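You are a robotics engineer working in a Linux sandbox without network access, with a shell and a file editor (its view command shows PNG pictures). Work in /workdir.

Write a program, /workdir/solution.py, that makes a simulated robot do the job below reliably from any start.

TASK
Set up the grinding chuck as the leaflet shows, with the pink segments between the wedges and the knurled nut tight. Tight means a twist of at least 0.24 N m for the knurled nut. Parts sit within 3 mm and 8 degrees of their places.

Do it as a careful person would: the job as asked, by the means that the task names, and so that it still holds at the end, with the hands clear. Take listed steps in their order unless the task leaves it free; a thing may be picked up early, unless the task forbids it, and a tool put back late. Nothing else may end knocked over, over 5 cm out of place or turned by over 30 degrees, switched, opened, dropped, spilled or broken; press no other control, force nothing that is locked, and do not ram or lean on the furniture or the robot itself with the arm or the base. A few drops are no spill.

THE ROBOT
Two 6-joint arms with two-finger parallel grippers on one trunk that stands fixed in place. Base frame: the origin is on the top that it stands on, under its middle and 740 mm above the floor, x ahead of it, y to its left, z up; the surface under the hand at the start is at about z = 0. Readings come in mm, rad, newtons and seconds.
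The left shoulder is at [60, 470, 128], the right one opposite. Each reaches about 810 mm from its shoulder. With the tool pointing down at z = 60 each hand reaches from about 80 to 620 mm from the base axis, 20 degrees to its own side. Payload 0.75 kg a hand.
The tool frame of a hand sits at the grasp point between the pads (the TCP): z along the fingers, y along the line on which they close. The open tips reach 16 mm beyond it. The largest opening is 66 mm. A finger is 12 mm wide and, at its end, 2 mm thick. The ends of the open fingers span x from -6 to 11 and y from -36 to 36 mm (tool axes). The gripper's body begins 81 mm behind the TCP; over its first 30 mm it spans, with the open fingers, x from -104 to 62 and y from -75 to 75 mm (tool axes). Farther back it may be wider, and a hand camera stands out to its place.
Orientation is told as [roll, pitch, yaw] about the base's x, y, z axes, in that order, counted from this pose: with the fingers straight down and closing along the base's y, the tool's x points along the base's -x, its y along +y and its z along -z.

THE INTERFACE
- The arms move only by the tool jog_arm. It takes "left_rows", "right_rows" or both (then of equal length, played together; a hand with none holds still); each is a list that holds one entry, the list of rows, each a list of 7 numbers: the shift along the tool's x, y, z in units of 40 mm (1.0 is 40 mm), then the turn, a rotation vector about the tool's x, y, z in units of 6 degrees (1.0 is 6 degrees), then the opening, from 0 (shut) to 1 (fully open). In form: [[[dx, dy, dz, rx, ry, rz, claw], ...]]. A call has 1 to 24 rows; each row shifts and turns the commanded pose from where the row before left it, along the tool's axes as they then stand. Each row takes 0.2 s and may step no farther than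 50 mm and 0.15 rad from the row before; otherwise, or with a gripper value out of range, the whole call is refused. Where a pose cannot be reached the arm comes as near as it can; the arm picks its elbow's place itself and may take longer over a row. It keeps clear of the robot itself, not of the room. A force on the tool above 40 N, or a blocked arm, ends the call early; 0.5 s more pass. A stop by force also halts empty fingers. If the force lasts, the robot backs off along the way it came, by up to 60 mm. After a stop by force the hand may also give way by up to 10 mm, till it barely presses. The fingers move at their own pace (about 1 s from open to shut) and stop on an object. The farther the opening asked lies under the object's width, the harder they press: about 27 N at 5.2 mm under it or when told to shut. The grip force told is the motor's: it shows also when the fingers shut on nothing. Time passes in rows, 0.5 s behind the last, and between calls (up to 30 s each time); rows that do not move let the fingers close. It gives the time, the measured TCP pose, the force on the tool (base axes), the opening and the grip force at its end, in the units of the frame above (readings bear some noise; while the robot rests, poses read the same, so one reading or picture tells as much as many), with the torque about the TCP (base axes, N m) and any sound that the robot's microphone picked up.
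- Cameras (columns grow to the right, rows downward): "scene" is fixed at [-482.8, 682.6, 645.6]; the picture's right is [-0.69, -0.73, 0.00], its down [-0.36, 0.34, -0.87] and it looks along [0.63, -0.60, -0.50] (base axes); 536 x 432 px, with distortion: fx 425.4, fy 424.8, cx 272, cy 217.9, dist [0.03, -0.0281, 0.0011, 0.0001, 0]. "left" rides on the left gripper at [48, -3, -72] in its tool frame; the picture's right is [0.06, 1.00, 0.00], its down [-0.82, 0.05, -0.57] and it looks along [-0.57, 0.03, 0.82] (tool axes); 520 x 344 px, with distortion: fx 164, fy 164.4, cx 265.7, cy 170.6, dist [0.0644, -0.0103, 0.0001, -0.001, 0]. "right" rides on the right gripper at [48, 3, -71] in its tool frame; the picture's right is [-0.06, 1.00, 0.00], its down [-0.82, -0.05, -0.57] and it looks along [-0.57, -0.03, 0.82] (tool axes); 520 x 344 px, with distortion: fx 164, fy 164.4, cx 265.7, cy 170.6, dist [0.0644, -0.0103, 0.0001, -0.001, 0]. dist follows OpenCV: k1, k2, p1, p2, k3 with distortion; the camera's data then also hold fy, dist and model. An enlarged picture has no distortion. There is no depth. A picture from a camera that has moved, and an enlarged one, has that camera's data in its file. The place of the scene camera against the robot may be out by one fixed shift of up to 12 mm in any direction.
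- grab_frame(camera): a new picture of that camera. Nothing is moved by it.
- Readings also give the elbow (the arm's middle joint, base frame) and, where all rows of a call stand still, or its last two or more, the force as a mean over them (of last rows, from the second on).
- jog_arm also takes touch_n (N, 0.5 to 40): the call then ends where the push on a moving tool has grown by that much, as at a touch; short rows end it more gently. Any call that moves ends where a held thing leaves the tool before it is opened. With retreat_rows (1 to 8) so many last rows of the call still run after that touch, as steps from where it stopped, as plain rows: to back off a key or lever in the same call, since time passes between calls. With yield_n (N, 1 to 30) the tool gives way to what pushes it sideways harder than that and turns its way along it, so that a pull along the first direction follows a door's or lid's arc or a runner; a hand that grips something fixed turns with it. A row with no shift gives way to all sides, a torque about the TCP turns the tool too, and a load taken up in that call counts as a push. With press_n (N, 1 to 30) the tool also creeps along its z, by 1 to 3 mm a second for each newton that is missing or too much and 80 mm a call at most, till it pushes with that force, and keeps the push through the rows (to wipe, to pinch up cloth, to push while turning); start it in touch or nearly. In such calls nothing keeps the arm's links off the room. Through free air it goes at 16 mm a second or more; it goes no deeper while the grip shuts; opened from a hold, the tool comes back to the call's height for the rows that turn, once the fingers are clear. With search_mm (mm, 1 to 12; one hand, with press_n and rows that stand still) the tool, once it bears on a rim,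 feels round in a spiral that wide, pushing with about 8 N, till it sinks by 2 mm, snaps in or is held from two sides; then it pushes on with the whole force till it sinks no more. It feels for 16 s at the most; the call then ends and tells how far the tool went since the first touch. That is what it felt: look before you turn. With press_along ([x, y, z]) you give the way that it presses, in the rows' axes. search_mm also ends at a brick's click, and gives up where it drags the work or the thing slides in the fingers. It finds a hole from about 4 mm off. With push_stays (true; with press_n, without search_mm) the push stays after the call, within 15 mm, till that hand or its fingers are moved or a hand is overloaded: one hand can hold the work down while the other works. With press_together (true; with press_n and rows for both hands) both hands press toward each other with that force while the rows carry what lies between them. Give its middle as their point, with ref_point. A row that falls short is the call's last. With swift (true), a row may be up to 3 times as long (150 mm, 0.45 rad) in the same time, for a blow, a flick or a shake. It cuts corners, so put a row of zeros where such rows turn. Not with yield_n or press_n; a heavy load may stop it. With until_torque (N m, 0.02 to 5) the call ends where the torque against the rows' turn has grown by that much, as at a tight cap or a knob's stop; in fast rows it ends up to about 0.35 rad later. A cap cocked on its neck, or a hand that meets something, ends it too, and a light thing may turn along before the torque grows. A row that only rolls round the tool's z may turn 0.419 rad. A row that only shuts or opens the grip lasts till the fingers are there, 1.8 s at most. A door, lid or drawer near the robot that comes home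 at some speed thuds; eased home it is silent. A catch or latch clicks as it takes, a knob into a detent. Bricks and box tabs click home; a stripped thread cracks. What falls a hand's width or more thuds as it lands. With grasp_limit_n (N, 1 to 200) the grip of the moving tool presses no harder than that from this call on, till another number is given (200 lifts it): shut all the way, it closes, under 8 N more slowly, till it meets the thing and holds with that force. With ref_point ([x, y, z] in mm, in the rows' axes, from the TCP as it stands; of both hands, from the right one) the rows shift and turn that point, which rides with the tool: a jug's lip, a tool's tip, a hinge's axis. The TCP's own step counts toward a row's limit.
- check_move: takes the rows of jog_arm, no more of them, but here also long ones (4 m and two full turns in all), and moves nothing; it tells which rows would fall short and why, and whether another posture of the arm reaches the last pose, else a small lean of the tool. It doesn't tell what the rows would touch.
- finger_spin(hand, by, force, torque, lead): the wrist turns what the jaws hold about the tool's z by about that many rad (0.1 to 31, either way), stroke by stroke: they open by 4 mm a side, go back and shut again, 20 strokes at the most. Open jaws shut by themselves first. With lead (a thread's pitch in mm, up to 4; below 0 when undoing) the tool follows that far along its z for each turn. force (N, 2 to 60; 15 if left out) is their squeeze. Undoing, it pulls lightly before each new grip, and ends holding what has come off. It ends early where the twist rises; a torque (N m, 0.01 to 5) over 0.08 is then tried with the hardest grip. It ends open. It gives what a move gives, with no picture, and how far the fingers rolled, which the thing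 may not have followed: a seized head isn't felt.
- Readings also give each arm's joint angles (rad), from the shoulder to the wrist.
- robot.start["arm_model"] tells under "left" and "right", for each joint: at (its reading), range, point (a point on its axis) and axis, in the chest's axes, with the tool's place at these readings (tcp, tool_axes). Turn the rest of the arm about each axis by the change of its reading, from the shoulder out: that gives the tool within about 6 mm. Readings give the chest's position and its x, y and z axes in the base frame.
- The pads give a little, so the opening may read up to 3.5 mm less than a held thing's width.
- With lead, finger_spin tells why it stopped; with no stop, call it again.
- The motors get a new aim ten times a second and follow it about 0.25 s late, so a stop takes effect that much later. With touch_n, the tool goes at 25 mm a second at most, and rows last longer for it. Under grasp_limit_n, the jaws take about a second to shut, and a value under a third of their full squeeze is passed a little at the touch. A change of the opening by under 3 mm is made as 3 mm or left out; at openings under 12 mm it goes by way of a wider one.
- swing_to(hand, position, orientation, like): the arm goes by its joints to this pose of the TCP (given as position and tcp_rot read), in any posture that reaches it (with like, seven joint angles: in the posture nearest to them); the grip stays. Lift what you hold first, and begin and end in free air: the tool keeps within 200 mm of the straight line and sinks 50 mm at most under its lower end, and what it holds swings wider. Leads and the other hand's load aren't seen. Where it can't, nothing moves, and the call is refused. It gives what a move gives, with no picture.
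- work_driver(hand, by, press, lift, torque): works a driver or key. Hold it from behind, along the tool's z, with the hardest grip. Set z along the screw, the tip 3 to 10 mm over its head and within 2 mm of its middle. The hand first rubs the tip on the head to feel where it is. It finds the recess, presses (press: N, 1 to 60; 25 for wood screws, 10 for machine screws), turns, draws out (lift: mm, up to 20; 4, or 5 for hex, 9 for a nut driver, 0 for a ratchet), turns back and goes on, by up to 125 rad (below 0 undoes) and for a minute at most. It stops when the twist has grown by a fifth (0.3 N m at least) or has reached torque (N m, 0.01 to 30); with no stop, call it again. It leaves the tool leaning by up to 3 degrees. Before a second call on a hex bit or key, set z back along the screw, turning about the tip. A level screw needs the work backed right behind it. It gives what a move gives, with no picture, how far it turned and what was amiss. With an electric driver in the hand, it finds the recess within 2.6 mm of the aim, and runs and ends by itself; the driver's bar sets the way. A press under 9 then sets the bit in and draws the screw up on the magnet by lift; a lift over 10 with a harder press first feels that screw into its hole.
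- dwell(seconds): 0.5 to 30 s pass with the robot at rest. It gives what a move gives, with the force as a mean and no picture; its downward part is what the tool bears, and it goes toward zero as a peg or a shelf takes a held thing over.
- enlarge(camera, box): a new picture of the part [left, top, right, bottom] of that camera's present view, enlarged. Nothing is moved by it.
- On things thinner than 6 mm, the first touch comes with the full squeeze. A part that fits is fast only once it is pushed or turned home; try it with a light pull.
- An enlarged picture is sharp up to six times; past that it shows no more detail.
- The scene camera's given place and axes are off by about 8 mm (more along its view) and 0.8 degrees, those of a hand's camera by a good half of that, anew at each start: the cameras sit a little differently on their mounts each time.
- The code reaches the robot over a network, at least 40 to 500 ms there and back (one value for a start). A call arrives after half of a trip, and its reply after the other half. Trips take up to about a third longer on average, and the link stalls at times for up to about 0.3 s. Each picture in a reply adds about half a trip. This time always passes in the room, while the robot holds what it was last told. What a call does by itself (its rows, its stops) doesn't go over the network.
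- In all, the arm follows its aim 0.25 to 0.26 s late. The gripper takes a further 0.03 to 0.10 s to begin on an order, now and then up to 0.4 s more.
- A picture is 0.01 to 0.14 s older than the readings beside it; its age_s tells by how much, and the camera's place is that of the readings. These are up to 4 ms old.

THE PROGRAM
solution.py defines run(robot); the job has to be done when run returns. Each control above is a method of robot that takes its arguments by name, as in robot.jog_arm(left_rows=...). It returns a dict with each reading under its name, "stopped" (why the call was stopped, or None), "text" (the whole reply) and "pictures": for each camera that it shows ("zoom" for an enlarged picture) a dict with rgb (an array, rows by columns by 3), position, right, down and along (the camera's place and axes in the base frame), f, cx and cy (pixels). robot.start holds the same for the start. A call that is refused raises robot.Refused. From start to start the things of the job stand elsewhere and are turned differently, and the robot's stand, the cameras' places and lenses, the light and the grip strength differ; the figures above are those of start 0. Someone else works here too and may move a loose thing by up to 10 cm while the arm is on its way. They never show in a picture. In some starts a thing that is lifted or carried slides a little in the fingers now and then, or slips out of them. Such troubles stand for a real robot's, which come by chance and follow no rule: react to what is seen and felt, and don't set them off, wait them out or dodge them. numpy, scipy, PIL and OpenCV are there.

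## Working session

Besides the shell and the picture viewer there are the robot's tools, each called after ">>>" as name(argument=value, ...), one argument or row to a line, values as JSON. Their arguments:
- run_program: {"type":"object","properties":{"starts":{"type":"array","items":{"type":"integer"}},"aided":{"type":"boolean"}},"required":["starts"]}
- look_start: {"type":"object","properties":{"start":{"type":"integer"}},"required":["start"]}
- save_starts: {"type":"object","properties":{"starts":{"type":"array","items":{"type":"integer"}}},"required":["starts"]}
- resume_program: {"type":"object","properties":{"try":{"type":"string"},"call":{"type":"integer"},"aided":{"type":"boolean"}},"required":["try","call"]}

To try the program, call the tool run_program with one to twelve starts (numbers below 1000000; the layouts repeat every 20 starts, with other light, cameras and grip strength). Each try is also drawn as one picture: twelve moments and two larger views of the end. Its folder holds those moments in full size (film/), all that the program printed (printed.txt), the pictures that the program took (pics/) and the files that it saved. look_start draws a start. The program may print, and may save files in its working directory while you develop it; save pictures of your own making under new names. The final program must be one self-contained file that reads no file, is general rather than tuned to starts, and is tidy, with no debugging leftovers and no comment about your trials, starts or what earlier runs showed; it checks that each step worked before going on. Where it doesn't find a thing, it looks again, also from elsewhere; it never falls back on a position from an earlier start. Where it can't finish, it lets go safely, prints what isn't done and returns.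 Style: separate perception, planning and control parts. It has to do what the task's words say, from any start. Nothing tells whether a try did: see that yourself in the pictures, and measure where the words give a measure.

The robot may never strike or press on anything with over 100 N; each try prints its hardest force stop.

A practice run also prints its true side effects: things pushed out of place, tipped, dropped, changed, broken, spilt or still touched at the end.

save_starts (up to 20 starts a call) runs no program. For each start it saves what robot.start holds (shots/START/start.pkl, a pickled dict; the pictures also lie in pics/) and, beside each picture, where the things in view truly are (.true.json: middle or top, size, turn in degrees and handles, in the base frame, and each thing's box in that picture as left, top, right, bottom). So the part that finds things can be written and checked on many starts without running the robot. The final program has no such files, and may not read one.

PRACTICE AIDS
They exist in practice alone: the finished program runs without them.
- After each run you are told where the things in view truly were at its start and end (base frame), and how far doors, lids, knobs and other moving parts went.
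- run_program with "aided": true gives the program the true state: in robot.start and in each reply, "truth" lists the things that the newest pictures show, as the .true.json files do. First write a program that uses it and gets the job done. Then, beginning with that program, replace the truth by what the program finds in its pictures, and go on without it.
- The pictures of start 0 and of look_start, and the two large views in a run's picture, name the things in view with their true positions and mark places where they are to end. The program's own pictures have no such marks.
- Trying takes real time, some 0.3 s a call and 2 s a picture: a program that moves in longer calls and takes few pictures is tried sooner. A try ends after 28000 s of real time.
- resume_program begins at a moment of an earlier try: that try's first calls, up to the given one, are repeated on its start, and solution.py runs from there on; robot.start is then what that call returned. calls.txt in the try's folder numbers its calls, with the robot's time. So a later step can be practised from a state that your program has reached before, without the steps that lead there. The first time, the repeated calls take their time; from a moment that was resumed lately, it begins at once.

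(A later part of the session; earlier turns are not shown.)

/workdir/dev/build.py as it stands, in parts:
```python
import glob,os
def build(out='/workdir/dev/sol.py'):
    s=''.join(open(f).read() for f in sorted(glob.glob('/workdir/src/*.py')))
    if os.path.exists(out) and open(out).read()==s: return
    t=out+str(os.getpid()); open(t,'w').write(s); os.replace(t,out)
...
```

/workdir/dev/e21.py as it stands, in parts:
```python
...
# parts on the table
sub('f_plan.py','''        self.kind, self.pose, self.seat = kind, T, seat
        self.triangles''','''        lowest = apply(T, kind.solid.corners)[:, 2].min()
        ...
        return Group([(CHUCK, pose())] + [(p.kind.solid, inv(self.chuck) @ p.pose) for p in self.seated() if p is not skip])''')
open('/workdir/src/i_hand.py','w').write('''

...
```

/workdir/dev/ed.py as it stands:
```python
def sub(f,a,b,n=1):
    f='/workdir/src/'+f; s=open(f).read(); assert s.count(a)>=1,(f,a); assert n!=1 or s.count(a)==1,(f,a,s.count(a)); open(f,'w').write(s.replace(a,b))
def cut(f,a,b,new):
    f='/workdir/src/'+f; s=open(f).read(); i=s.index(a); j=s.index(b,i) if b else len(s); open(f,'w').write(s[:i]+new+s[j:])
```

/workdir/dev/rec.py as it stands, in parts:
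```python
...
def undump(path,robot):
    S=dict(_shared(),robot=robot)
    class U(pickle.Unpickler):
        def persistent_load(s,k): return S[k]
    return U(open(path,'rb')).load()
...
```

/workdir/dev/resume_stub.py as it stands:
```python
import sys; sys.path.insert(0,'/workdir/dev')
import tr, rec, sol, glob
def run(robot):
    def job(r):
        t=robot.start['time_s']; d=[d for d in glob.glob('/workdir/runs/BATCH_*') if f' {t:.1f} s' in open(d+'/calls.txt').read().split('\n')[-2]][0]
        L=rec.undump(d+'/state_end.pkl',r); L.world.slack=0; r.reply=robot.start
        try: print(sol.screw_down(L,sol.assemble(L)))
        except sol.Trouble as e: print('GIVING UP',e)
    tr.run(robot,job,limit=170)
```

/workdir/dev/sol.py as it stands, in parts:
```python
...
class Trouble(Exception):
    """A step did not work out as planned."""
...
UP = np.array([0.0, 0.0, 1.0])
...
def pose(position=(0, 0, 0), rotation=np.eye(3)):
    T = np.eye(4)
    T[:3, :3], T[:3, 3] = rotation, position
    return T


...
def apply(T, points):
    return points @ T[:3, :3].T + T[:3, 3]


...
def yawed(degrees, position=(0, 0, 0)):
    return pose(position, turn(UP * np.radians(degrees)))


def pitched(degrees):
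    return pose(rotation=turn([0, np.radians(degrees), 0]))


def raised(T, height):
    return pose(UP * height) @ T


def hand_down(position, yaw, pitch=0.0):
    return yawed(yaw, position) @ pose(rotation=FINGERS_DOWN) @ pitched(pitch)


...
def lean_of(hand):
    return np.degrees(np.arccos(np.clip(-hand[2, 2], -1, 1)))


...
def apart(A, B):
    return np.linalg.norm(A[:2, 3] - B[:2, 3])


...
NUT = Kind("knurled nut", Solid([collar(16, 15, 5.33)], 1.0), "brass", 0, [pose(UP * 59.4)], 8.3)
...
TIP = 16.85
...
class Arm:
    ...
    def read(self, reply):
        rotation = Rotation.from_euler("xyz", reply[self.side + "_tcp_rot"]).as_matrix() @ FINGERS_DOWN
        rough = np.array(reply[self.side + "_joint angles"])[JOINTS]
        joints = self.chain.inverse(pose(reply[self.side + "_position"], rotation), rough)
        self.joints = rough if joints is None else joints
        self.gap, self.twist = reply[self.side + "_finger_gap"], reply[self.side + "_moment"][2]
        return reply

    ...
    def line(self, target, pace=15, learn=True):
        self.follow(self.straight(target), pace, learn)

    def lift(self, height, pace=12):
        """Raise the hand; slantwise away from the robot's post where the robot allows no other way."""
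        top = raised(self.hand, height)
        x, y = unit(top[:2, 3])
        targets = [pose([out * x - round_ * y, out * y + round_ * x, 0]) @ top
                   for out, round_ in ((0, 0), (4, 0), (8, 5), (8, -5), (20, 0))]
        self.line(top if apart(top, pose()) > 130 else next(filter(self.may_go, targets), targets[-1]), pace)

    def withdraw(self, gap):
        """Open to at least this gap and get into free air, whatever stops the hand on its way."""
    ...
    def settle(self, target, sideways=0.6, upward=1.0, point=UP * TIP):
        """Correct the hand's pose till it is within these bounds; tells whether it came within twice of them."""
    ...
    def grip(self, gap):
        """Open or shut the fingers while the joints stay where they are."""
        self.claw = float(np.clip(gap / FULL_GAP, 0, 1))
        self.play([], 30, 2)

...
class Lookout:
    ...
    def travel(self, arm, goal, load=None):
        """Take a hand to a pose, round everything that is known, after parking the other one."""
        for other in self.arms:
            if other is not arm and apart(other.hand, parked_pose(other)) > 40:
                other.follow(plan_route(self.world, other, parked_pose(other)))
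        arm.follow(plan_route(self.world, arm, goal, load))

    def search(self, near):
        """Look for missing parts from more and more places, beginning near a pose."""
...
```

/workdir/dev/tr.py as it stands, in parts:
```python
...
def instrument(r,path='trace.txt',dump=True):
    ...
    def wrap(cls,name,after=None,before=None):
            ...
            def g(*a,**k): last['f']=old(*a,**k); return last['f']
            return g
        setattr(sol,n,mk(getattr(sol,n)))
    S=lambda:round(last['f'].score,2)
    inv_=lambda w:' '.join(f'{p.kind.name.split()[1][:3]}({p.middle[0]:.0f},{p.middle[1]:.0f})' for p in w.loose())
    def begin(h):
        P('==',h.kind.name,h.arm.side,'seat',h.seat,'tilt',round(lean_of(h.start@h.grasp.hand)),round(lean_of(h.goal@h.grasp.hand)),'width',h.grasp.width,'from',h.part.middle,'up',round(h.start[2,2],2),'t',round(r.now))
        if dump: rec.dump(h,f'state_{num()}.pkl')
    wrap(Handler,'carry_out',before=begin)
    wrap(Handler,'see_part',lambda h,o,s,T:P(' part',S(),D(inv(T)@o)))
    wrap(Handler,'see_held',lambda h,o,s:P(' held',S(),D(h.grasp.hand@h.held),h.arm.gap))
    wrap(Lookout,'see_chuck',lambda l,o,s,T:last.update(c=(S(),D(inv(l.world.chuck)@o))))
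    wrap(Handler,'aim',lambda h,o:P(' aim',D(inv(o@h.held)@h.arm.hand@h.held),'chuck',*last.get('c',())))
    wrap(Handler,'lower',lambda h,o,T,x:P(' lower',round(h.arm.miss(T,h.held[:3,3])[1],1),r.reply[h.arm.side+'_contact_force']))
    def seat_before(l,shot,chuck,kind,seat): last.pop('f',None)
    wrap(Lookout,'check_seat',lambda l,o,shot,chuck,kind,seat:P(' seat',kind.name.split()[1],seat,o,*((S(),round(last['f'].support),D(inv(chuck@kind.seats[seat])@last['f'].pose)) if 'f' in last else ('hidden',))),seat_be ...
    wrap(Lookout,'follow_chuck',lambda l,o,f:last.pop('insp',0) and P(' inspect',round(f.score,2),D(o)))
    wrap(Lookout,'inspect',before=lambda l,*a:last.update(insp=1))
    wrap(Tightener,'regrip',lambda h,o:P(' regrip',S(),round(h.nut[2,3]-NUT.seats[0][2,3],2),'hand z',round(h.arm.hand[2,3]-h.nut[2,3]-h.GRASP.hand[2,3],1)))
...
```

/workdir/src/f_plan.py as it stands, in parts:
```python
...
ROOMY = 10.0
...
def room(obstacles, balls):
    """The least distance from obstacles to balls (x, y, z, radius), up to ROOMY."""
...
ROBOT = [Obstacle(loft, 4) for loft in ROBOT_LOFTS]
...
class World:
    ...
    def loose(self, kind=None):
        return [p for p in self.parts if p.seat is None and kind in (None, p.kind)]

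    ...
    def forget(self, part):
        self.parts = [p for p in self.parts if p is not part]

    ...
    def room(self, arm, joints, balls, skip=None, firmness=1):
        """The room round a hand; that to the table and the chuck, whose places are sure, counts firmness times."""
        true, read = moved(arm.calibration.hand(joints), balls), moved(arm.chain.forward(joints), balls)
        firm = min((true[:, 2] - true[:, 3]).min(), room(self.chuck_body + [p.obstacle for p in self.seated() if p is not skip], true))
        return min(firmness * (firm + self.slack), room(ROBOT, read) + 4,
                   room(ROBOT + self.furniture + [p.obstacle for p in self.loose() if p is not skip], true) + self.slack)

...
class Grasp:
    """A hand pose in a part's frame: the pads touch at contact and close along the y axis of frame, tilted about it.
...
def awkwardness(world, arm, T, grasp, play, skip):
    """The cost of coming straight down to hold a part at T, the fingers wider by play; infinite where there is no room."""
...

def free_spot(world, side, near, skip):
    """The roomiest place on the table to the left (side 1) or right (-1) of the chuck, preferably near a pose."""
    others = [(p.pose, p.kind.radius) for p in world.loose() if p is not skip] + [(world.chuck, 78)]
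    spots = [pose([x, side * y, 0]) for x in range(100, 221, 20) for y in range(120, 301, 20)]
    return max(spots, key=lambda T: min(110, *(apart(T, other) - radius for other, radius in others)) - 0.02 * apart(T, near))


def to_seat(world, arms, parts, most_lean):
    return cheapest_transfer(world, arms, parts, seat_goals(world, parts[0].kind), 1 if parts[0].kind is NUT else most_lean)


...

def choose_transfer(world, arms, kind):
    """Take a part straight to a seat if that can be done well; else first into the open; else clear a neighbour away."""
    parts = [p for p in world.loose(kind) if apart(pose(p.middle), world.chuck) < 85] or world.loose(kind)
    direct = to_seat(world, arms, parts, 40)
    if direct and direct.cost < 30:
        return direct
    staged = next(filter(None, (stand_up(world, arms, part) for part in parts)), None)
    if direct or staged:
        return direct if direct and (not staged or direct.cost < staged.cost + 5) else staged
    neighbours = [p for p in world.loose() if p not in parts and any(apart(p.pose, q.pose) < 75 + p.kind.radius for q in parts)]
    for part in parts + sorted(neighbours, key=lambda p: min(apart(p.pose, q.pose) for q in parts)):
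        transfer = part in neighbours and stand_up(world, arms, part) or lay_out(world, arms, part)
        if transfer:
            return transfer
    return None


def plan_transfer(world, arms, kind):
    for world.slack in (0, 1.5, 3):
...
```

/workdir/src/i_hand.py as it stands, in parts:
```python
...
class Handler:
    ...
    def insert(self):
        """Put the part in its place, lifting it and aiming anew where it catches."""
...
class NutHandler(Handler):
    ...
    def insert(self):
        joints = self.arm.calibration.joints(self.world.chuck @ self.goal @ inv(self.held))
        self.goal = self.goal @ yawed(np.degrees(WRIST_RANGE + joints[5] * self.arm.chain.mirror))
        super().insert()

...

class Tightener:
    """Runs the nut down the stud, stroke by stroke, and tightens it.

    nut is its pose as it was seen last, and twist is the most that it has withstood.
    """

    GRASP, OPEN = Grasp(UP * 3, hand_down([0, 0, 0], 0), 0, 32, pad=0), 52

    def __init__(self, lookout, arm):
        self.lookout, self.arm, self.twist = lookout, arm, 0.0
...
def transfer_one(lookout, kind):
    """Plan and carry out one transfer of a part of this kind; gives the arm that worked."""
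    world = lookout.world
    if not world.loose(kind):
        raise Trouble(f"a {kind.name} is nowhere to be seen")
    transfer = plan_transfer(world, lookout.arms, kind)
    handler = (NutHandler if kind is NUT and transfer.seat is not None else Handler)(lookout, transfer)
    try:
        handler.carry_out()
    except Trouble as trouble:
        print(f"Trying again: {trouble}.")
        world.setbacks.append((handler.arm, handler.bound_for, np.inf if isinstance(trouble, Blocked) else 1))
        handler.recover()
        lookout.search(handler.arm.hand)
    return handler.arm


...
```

```bash
cd /workdir/dev; cat > /tmp/e1.py <<'EOF'
import sys; sys.path.insert(0,'/workdir/dev')
from ed import *
cut('f_plan.py','def free_spot(','def to_seat(','''def openness(world, T, skip):
    """How far a place is from the chuck, the robot's post and the loose parts."""
    others = [(p.pose, p.kind.radius) for p in world.loose() if p is not skip] + [(world.chuck, 78), (pose(), 50)]
    return min(110, *(apart(T, other) - radius for other, radius in others))


def free_spot(world, side, near, skip):
    """The roomiest place on the table to the left (side 1) or right (-1) of the chuck, preferably near a pose."""
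    spots = [pose([x, side * y, 0]) for x in range(100, 221, 20) for y in range(120, 301, 20)]
    return max(spots, key=lambda T: openness(world, T, skip) - 0.02 * apart(T, near))


''')
sub('f_plan.py','''def choose_transfer(world, arms, kind):
    """Take a part straight to a seat if that can be done well; else first into the open; else clear a neighbour away."""''',
'''class Shove:
    """One arm's job of pushing a part over the table with its fingertips, from one hand pose to another."""

    GAP, STROKE = 12, np.linspace(0, 80, 5)
    HANDS = [Grasp([0, 0, 0], yawed(side) @ pitched(lean) @ hand_down([0, 0, 0], yaw - side), 0, 12, depth=0)
             for lean, side in [(0, 0), *itertools.product((15, 30), range(0, 360, 90))] for yaw in (0, 180)]

    def __init__(self, cost, arm, part, start, end):
        self.cost, self.arm, self.part, self.start, self.end = cost, arm, part, start, end


def shoves(world, arms, part):
    """The ways to push a part that lies on the table along a free line."""
    points = apply(part.pose, part.kind.solid.points[::3])
    obstacles = ROBOT + world.chuck_body + world.furniture + [p.obstacle for p in world.parts if p is not part]
    for heading in range(0, 360 if points[:, 2].min() < 3 else 0, 15):
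        way = yawed(heading)[:3, 0]
        rooms = [room(obstacles, np.c_[points + way * length, np.zeros(len(points))]) for length in np.arange(0, 71, 10)]
        there = pose(part.middle + way * 70)
        if min(rooms) < min(rooms[0], 0) - 2 or rooms[-1] < ROOMY or not 60 < there[0, 3] < 290:
            continue
        rear = ((points - part.middle) @ way).min()
        for arm, grasp, run_up in itertools.product(arms, Shove.HANDS, (9, 18)):
            behind = np.r_[(part.middle + way * (rear - run_up))[:2], np.clip(part.middle[2] - 2, 4, 9)]
            path, cost = [yawed(heading, behind + way * length) for length in Shove.STROKE], 0
            for T in path:
                cost += awkwardness(world, arm, T, grasp, 0, None if T is path[0] else part) if cost < np.inf else 0
            if cost < np.inf:
                yield Shove(cost / 2 - 0.5 * openness(world, there, part), arm, part, path[0] @ grasp.hand, path[-1] @ grasp.hand)


def choose_transfer(world, arms, kind):
    """Take a part straight to a seat if that can be done well; else first into the open; else clear a neighbour away.

    A part that no grasp fits is pushed into the open.
    """''')
sub('f_plan.py','''            return transfer
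    return None


def plan_transfer''','''            return transfer
    return min((shove for part in parts for shove in shoves(world, arms, part)), key=lambda shove: shove.cost, default=None)


def plan_transfer''')
sub('i_hand.py','''class Tightener:
''','''class Shover:
    """Carries out one shove."""

    def __init__(self, lookout, shove):
        self.lookout, self.shove, self.arm, self.bound_for = lookout, shove, shove.arm, shove.start

    def carry_out(self):
        arm, shove, world = self.arm, self.shove, self.lookout.world
        arm.grip(shove.GAP)
        self.lookout.travel(arm, raised(shove.start, 45))
        world.forget(shove.part)
        arm.settle(raised(shove.start, 45), 1.5, 4)
        arm.line(raised(shove.start, 5), 10)
        if not arm.settle(shove.start, 1.5, 1.5):
            raise Trouble(f"the fingers do not get behind the {shove.part.kind.name}")
        arm.line(shove.end, 10, learn=False)
        arm.lift(60)
        world.setbacks.append((arm, shove.start, 1))
        self.lookout.search(arm.hand)

    def recover(self):
        self.arm.withdraw(self.shove.GAP)


class Tightener:
''')
sub('i_hand.py','''    handler = (NutHandler if kind is NUT and transfer.seat is not None else Handler)(lookout, transfer)
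''','''    if isinstance(transfer, Shove):
        handler = Shover(lookout, transfer)
    else:
        handler = (NutHandler if kind is NUT and transfer.seat is not None else Handler)(lookout, transfer)
''')
EOF
python3 /tmp/e1.py; python3 build.py
cat > sh.py <<'EOF'
from st import *
L=rec.undump(f'/workdir/runs/{sys.argv[1]}/state_end.pkl',None); w=L.world; w.slack=0
p=min(w.loose(),key=lambda p:apart(p.pose,w.chuck)); print(p.kind.name,p.middle)
t=time.time(); S=sorted(shoves(w,L.arms,p),key=lambda s:s.cost); print(len(S),round(time.time()-t,1))
for s in S[:6]: print(round(s.cost,1),s.arm.side,apply(s.start,UP*TIP),apply(s.end,UP*TIP),s.start[:3,2].round(2).tolist())
EOF
for r in 44 51; do OMP_NUM_THREADS=1 timeout 250 python3 sh.py 032_start$r; done
```

```text
pink segment [ 94.8 -96.4  10.2]
5 2.1
-20.7 right [ 59.2 -60.8   7.3] [ 115.8 -117.4    7.3] [-0.18, 0.18, -0.97]
-14.6 right [ 48.  -69.4   8.2] [ 117.2 -109.4    8.2] [0.25, 0.43, -0.87]
-14.4 right [ 53.8 -72.8   8.2] [ 123.1 -112.8    8.2] [0.13, 0.22, -0.97]
-13.0 right [ 53.7 -72.7   7.3] [ 123.  -112.7    7.3] [-0.22, 0.13, -0.97]
-4.7 right [ 55.8 -73.9   8.2] [ 125.  -113.9    8.2] [0.25, 0.43, -0.87]
pink segment [191.9  89.3  17.7]
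0 1.0
```

```bash
cd /workdir/dev; cat > sh2.py <<'EOF'
from st import *
L=rec.undump(f'/workdir/runs/{sys.argv[1]}/state_end.pkl',None); w=world=L.world; w.slack=0
part=min(w.loose(),key=lambda p:apart(p.pose,w.chuck)); print([(p.kind.name,p.middle) for p in w.loose()])
points = apply(part.pose, part.kind.solid.points[::3])
obstacles = ROBOT + world.chuck_body + world.furniture + [p.obstacle for p in world.parts if p is not part]
for heading in range(0,360,15):
    way = yawed(heading)[:3, 0]
    rooms = np.array([room(obstacles, np.c_[points + way * length, np.zeros(len(points))]) for length in np.arange(0, 71, 10)])
    rear = ((points - part.middle) @ way).min(); best=[]
    for arm, grasp, run_up in itertools.product(L.arms, Shove.HANDS, (9, 18)):
        behind = np.r_[(part.middle + way * (rear - run_up))[:2], np.clip(part.middle[2] - 2, 4, 9)]
        path = [yawed(heading, behind + way * length) for length in Shove.STROKE]
        c=np.array([awkwardness(world, arm, T, grasp, 0, None if T is path[0] else part) for T in path])
        best.append((np.minimum(c,100).sum(),c))
    print(heading,rooms,min(best,key=lambda b:b[0])[1])
EOF
OMP_NUM_THREADS=1 timeout 250 python3 sh2.py 032_start51; python3 - <<'EOF'
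import pickle
log,_=pickle.load(open('/workdir/runs/032_start51/log.pkl','rb'))
T=[r for n,k,r in log if not isinstance(r,str) and r.get('truth')][-1]['truth']
for t in T:
    if 'segment' in t['name']: print(t)
EOF
grep -n -A12 DROP ../runs/032_start51/trace.txt | tail -22
```

```text
[('knurled nut', array([ 202.7, -198.7,    7.7])), ('star clamp', array([249.5, 307.6,   8.3])), ('thick washer', array([147.3, 136.5,   4. ])), ('pink segment', array([191.9,  89.3,  17.7]))]
0 [  5.5   7.   10.   10.   10.    6.5  -2.4 -10. ] [8.6 7.2 7.5 7.7 7.9]
15 [ 5.5  9.2 10.  10.  10.   8.  -0.7 -8.4] [inf inf 4.8 4.6 4.4]
30 [ 5.5 10.  10.  10.  10.  10.   4.6 -3.2] [inf inf 4.5 4.6 4.8]
45 [ 5.5 10.  10.  10.  10.  10.  10.   6.7] [inf inf 2.7 2.8 2.9]
60 [ 5.5 10.  10.  10.  10.  10.  10.  10. ] [inf 2.3 2.4 2.4 2.5]
75 [ 5.5 10.  10.  10.  10.  10.  10.  10. ] [inf 4.1 4.  3.9 3.7]
90 [ 5.5 10.   8.2  3.7  1.7  4.6 10.  10. ] [inf inf 1.7 1.8 1.8]
105 [ 5.5 10.   3.8 -1.8 -4.  -2.9  4.8 10. ] [inf inf 4.1 4.1 4.1]
120 [ 5.5  8.1  0.4 -3.2 -4.  -0.8 -0.1 -0.1] [inf inf 4.3 4.3 7.6]
135 [ 5.5  6.  -0.7 -3.3 -3.3 -2.7 -2.7 -0.1] [inf inf 8.  7.9 7.9]
150 [ 5.5  4.7  1.7 -3.3 -2.7 -2.7 -2.7 -2.7] [inf inf inf 4.6 4.1]
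165 [ 5.5  2.1  1.1 -0.5 -0.9  0.3  1.1  5. ] [inf inf 7.3 4.1 5.3]
180 [  5.5   1.   -3.2  -6.6  -8.8 -10.3 -11.   -9.3] [8.  7.9 7.7 7.5 7.3]
195 [  5.5  -0.7  -6.5 -11.1 -11.5 -11.5 -11.5 -11.5] [6.7 6.4 6.  5.6 inf]
210 [  5.5  -1.7  -8.6 -11.5 -11.5 -11.5 -11.5 -11.5] [4.8 4.6 4.5 inf inf]
225 [  5.5  -2.1  -9.5 -11.5 -11.5 -11.5 -11.5 -11.5] [2.9 2.8 2.7 inf inf]
240 [  5.5  -1.7 -10.1 -11.5 -11.5 -11.5 -11.5 -11.5] [3.2 3.3 3.4 inf inf]
255 [  5.5  -0.8 -10.  -11.5 -11.5 -11.5 -11.5 -11.5] [2.1 2.  2.  inf inf]
270 [  5.5   0.6  -8.3 -10.1 -11.5 -11.5 -11.5 -11.5] [1.8 1.7 1.7 inf inf]
285 [  5.5   1.6  -5.4 -10.  -10.1 -10.3 -10.5 -10.5] [1.6 1.6 1.6 inf inf]
300 [  5.5   3.9  -2.   -8.6 -10.1 -10.1 -10.1 -10.1] [13.   4.3  4.3  inf  inf]
315 [ 5.5  5.2  0.5 -3.7 -5.5 -8.7 -9.2 -9.2] [23.9  7.9  8.  23.2  inf]
330 [ 5.5  6.   3.9  2.7  2.1  1.5  3.4 -2.7] [inf 4.1 4.1 inf inf]
345 [ 5.5  6.1  6.5  8.5 10.   8.1 -0.5 -8.5] [15.   4.1  4.1 24.5  inf]
{'name': 'grinding segment', 'centre': [195.0, 52.0, 46.0], 'size': [20.0, 41.0, 64.0], 'yaw': 60.0, 'tilt': 0, 'foot_top_z': [14.0, 78.0]}
{'name': 'grinding segment', 'centre': [106.0, 0.0, 46.0], 'size': [20.0, 41.0, 64.0], 'yaw': 180.0, 'tilt': 0, 'foot_top_z': [14.0, 78.0]}
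{'name': 'grinding segment', 'centre': [195.0, -52.0, 46.0], 'size': [20.0, 41.0, 64.0], 'yaw': -60.0, 'tilt': 0, 'foot_top_z': [14.0, 78.0]}
{'name': 'grinding segment', 'centre': [136.0, 53.0, 46.0], 'size': [20.0, 41.0, 64.0], 'yaw': 120.0, 'tilt': 0, 'foot_top_z': [14.0, 78.0]}
{'name': 'grinding segment', 'centre': [199.0, 88.0, 17.0], 'size': [20.0, 41.0, 64.0], 'yaw': 63.0, 'tilt': 90, 'foot_top_z': [-5.0, 40.0]}
{'name': 'grinding segment', 'centre': [136.0, -52.0, 46.0], 'size': [20.0, 41.0, 64.0], 'yaw': -120.0, 'tilt': 0, 'foot_top_z': [14.0, 78.0]}
165-570  recover 0.0 True
166-573  search ['pink segment']
167-576  take_in - + seg(130,115)
168-576  examine segment [130.3 114.8  32. ] lean 0 low -0.0 flat True
169-583   -> segment [130.9 115.9  32. ] lean 0 low 0.0 flat True 0.78 TRUTH [138.0, 114.0, 32.0] 0
170-583 == pink segment left seat 0 tilt 0 0 width 20.5 from [130.9 115.9  32. ] up 1.0 t 787
171-587  part 0.73 [ 0.7 -0.1 -0.9  0.1 -0.1  0. ]
172-590  part 0.72 [-0.  -0.2  0.  -0.1  0.   0. ]
173-597  held 0.76 [-0.7 -0.   0.3  0.1  1.1  0.2] 19.7
174:598 DROP pink segment [-16.7  74.8] 100
175-600 TROUBLE in insert : dropped on purpose score 0.76
176-600  recover 0.0 True
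177-605  inspect 0.58 [157.4   1.2  -0.2   0.2   0.3   0.3]
178-605  seat segment 3 True 0.68 187 [-0.5  0.1 -0.6  0.2  0.4  0.1]
179-605  seat segment 4 True 0.68 167 [-0.2  0.7  0.7  0.4 -0.   0.9]
180-605  seat segment 2 True 0.93 32 [ 0.3 -0.6  0.  -0.  -0.  -0.1]
181-605  seat segment 5 True 0.65 213 [ 0.6 -0.7  0.9  0.1 -0.8 -0.1]
182-605  seat segment 1 True 0.73 113 [-0.2 -0.2 -0.1 -0.4 -0.   0.4]
183-605  seat segment 0 False 0.25 186 [-1.  -0.4 -0.7 -2.1  0.8 -0.5]
184-605  search ['pink segment']
185-614  take_in - + seg(191,89)
186-614  examine segment [190.8  89.   17.6] lean 90 low 0.0 flat True
```

```bash
cd /workdir/dev; cat > /tmp/e2.py <<'EOF'
import sys; sys.path.insert(0,'/workdir/dev')
from ed import *
cut('f_plan.py','class Shove:','def choose_transfer(','''class Shove:
    """One arm's job of pushing a part over the table with its fingertips, from one hand pose to another."""

    HANDS = [Grasp([0, 0, 0], yawed(side) @ pitched(lean) @ hand_down([0, 0, 0], yaw - side), 0, 12, depth=0)
             for lean, side in [(0, 0), *itertools.product((15, 30), range(0, 360, 90))] for yaw in (0, 180)]

    def __init__(self, cost, arm, part, grasp, path):
        self.cost, self.arm, self.part, self.gap = cost, arm, part, grasp.width
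        self.start, self.end = path[0] @ grasp.hand, path[-1] @ grasp.hand


def free_run(world, part, way):
    """How far, up to 70 mm, a part can slide this way and end clear of everything."""
    obstacles = ROBOT + world.chuck_body + world.furniture + [p.obstacle for p in world.parts if p is not part]
    points, rooms, run = apply(part.pose, part.kind.solid.points[::3]), [], 0
    for length in range(0, 71, 10):
        rooms.append(room(obstacles, np.c_[points + way * length, np.zeros(len(points))]))
        if rooms[-1] > 5 and min(rooms) > min(rooms[0], 0) - 2 and 60 < (part.middle + way * length)[0] < 290:
            run = length
    return run


def shoves(world, arms, part):
    """The ways to push a part that lies on the table."""
    corners = apply(part.pose, part.kind.solid.corners)
    for heading in range(0, 360 if corners[:, 2].min() < 3 else 0, 15):
        way = yawed(heading)[:3, 0]
        run, rear = free_run(world, part, way), ((corners - part.middle) @ way).min()
        gain = openness(world, pose(part.middle + way * run), part)
        for arm, grasp, run_up in itertools.product(arms, Shove.HANDS, (9, 18) if run >= 30 else ()):
            behind = np.r_[(part.middle + way * (rear - run_up))[:2], np.clip(part.middle[2] - 2, 4, 9)]
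            path, cost = [yawed(heading, behind + way * length) for length in np.linspace(0, run + run_up - 8, 4)], 0
            for T in path:
                cost += awkwardness(world, arm, T, grasp, 0, None if T is path[0] else part) if cost < np.inf else 0
            if cost < np.inf:
                yield Shove(cost - gain, arm, part, grasp, path)


''')
sub('i_hand.py','shove.GAP','shove.gap',2)
sub('f_plan.py','''    neighbours = [p for p in world.loose() if p not in parts and any(apart(p.pose, q.pose) < 75 + p.kind.radius for q in parts)]
    for part in parts + sorted(neighbours, key=lambda p: min(apart(p.pose, q.pose) for q in parts)):
''','''    gaps = {p: min(apart(pose(p.middle), pose(q.middle)) for q in parts) - p.kind.radius for p in world.loose() if p not in parts}
    neighbours = sorted((p for p in gaps if gaps[p] < 75), key=gaps.get)
    for part in parts + neighbours:
''')
EOF
python3 /tmp/e2.py; python3 build.py
for r in 44 51; do OMP_NUM_THREADS=1 timeout 250 python3 sh.py 032_start$r; done
python3 - <<'EOF'
s=open('/workdir/dev/tr.py').read()
if 'Shover' not in s:
    s=s.replace("    wrap(Handler,'carry_out',before=begin)\n","    wrap(Handler,'carry_out',before=begin)\n    wrap(Shover,'carry_out',before=lambda h:P('== SHOVE',h.shove.part.kind.name,h.arm.side,h.shove.part.middle,apply(h.shove.start,UP*TIP),apply(h.shove.end,UP*TIP),round(lean_of(h.shove.start)),round(h.shove.cost)))\n")
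    open('/workdir/dev/tr.py','w').write(s)
EOF
cd ..; sed 's/BATCH/032/' dev/resume_stub.py > solution.py; tail -1 runs/032_start44/calls.txt;  tail -1 runs/032_start51/calls.txt
```

```text
pink segment [ 94.8 -96.4  10.2]
64 8.0
-69.7 right [111.5 -67.5   9. ] [  81.  -120.3    9. ] [0.13, 0.22, -0.97]
-45.6 right [ 59.  -60.7   7.3] [ 115.6 -117.2    7.3] [-0.18, 0.18, -0.97]
-41.9 right [ 142.8 -109.3    8.2] [104.2 -98.9   8.2] [0.07, 0.25, -0.97]
-41.0 right [152.8 -96.4   8.2] [112.8 -96.4   8.2] [0.0, 0.5, -0.87]
-40.4 right [ 149.4 -111.     8.2] [ 110.7 -100.7    8.2] [0.07, 0.25, -0.97]
-39.8 right [ 141.6 -123.5    8.2] [ 98.3 -98.5   8.2] [0.0, 0.0, -1.0]
pink segment [191.9  89.3  17.7]
3 3.1
-18.7 left [143.1  89.3   9. ] [203.1  89.3   9. ] [-0.0, -0.5, -0.87]
-13.0 left [136.3  89.3   9. ] [196.3  89.3   9. ] [-0.0, -0.5, -0.87]
13.0 left [145.1 101.9   9. ] [203.1  86.3   9. ] [-0.13, -0.48, -0.87]
549 710.5 s jog_arm
624 897.9 s jog_arm
```

>>> resume_program(
  try="032_start44",
  call=549,
  aided=true,
)

```text
start 44: the program ran to its end; ended at 979 s after 173 calls; force stops 0; side effects: none; picture: runs/033_start44/film.png
truly, at the start (base frame, mm): steel wedge middle [165.0, -215.0, 11.0], turned 0.0 degrees; grinding segment middle [41.0, 147.0, 32.0], turned 115.0 degrees; steel wedge middle [63.0, -181.0, 11.0], turned -2.0 degrees; grinding segment middle [11.0, 257.0, 32.0], turned -3.0 degrees; steel wedge middle [-1.0, -192.0, 11.0], turned 35.0 degrees; grinding segment middle [67.0, 331.0, 10.0], turned 135.0 degrees; steel wedge middle [226.0, -190.0, 11.0], turned -21.0 degrees; grinding segment middle [164.0, 218.0, 32.0], turned -26.0 degrees; steel wedge middle [124.0, -231.0, 11.0], turned -20.0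 degrees; grinding segment middle [77.0, 242.0, 32.0], turned -35.0 degrees; steel wedge middle [31.0, -291.0, 11.0], turned -129.0 degrees; grinding segment middle [138.0, 305.0, 32.0], turned -9.0 degrees; star clamp middle [245.0, 376.0, 8.0], turned -103.0 degrees; thick washer middle [133.0, 143.0, 4.0], turned 27.0 degrees; knurled nut middle [226.0, -276.0, 8.0], turned -2.0 degrees
truly, at the end (base frame, mm): grinding segment middle [106.0, 0.0, 46.0], turned -180.0 degrees; steel wedge middle [114.0, -30.0, 25.0], turned -150.0 degrees; grinding segment middle [136.0, 52.0, 46.0], turned 120.0 degrees; grinding segment middle [135.0, -52.0, 46.0], turned -120.0 degrees; steel wedge middle [165.0, -59.0, 25.0], turned -90.0 degrees; grinding segment middle [195.0, -53.0, 46.0], turned -61.0 degrees; grinding segment middle [225.0, 0.0, 46.0], turned 0.0 degrees; steel wedge middle [113.0, 30.0, 25.0], turned 151.0 degrees; grinding segment middle [195.0, 52.0, 46.0], turned 60.0 degrees; star clamp middle [165.0, 1.0, 44.0], turned -150.0 degrees; thick washer middle [166.0, 0.0, 56.0], turned 28.0 degrees; knurled nut middle [226.0, -276.0, 8.0], turned -2.0 degrees; leaflet middle [363.0, -74.0, 133.0], turned -90.0 degrees; chuck body middle [165.0, 0.0, 34.0], turned -90.0 degrees
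cut off by harness
```

>>> resume_program(
  try="032_start51",
  call=624,
  aided=true,
)

```text
start 51: the program ran to its end; ended at 1227 s after 170 calls; force stops 0; side effects: chuck washer is still touched; picture: runs/034_start51/film.png
truly, at the start (base frame, mm): steel wedge middle [27.0, -133.0, 11.0], turned 3.0 degrees; grinding segment middle [23.0, 87.0, 32.0], turned -20.0 degrees; steel wedge middle [7.0, -245.0, 11.0], turned 142.0 degrees; grinding segment middle [176.0, 186.0, 32.0], turned -66.0 degrees; steel wedge middle [-12.0, -160.0, 11.0], turned 8.0 degrees; grinding segment middle [41.0, 343.0, 32.0], turned -24.0 degrees; steel wedge middle [77.0, -153.0, 11.0], turned 22.0 degrees; grinding segment middle [97.0, 174.0, 32.0], turned -4.0 degrees; steel wedge middle [260.0, -235.0, 11.0], turned -40.0 degrees; grinding segment middle [35.0, 174.0, 32.0], turned 5.0 degrees; steel wedge middle [99.0, -238.0, 11.0], turned 12.0 degrees; grinding segment middle [14.0, 261.0, 32.0], turned 40.0 degrees; star clamp middle [257.0, 308.0, 8.0], turned -14.0 degrees; thick washer middle [155.0, 136.0, 4.0], turned 113.0 degrees; knurled nut middle [208.0, -200.0, 8.0], turned 12.0 degrees; leaflet middle [394.0, 0.0, 133.0], turned -90.0 degrees
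truly, at the end (base frame, mm): steel wedge middle [217.0, 30.0, 25.0], turned 30.0 degrees; grinding segment middle [195.0, 52.0, 46.0], turned 60.0 degrees; steel wedge middle [113.0, -30.0, 25.0], turned -150.0 degrees; grinding segment middle [106.0, 0.0, 46.0], turned 180.0 degrees; steel wedge middle [217.0, -30.0, 25.0], turned -30.0 degrees; grinding segment middle [195.0, -52.0, 46.0], turned -60.0 degrees; grinding segment middle [136.0, 53.0, 46.0], turned 120.0 degrees; steel wedge middle [165.0, 60.0, 25.0], turned 90.0 degrees; grinding segment middle [225.0, -1.0, 46.0], turned 0.0 degrees; steel wedge middle [165.0, -60.0, 25.0], turned -90.0 degrees; grinding segment middle [136.0, -52.0, 46.0], turned -120.0 degrees; star clamp middle [165.0, 1.0, 44.0], turned -90.0 degrees; thick washer middle [106.0, 196.0, 25.0], turned 113.0 degrees; knurled nut middle [208.0, -200.0, 8.0], turned 12.0 degrees; chuck body middle [165.0, 0.0, 34.0], turned -90.0 degrees; leaflet middle [394.0, 0.0, 133.0], turned -90.0 degrees
cut off by harness
```

```bash
cd /workdir; grep -E "==|TROUBLE|STOP|search|->|unsettled" runs/033_start44/trace.txt; echo; grep -E "==|TROUBLE|STOP|search|->|unsettled" runs/034_start51/trace.txt; rm -rf runs/03*/pics
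```

```text
0 == SHOVE pink segment right [ 94.8 -96.4  10.2] [111.5 -67.5   9. ] [  81.  -120.3    9. ] 15 -70
7  search ['pink segment']
17   -> segment [  65.4 -147.3   10.2] lean 90 low 0.0 flat True 0.81 TRUTH [69.0, -147.0, 10.0] 90
17 == pink segment right seat None tilt 45 45 width 38 from [  65.4 -147.3   10.2] up 0.0 t 771
43 == pink segment right seat 0 tilt 0 0 width 20.5 from [ 100. -180.   32.] up 1.0 t 812
86 == star clamp left seat 0 tilt 0 0 width 30 from [244.6 375.8   8.4] up 1.0 t 865
130 == thick washer left seat 0 tilt 0 0 width 24 from [131.6 142.6   4.1] up 1.0 t 923
165 == knurled nut right seat 0 tilt 0 0 width 32 from [ 220.6 -277.9    7.6] up 1.0 t 962

0 == thick washer left seat None tilt 0 0 width 24 from [147.3 136.5   4. ] up 1.0 t 0
21 == SHOVE pink segment left [191.9  89.3  17.7] [143.1  89.3   9. ] [203.1  89.3   9. ] 30 -19
27  search ['pink segment']
37   -> segment [236.6  85.9  17.7] lean 90 low 0.0 flat True 0.84 TRUTH [243.0, 85.0, 17.0] 90
37 == SHOVE pink segment left [236.6  85.9  17.7] [264.2  38.1   9.9] [224.2 107.3   9.9] 15 -33
43  search ['pink segment']
52   -> segment [191.5 143.3  17.7] lean 90 low 0.0 flat True 0.82 TRUTH [198.0, 142.0, 17.0] 90
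52 == pink segment left seat None tilt 57 35 width 20.5 from [191.5 143.3  17.7] up -0.0 t 1073
79 == pink segment left seat 0 tilt 12 12 width 20.5 from [200. 160.  32.] up 1.0 t 1116
120 == star clamp left seat 0 tilt 0 0 width 30 from [249.5 307.6   8.3] up 1.0 t 1164
158 == thick washer left seat 0 tilt 0 0 width 24 from [100. 200.   4.] up 1.0 t 1210
```

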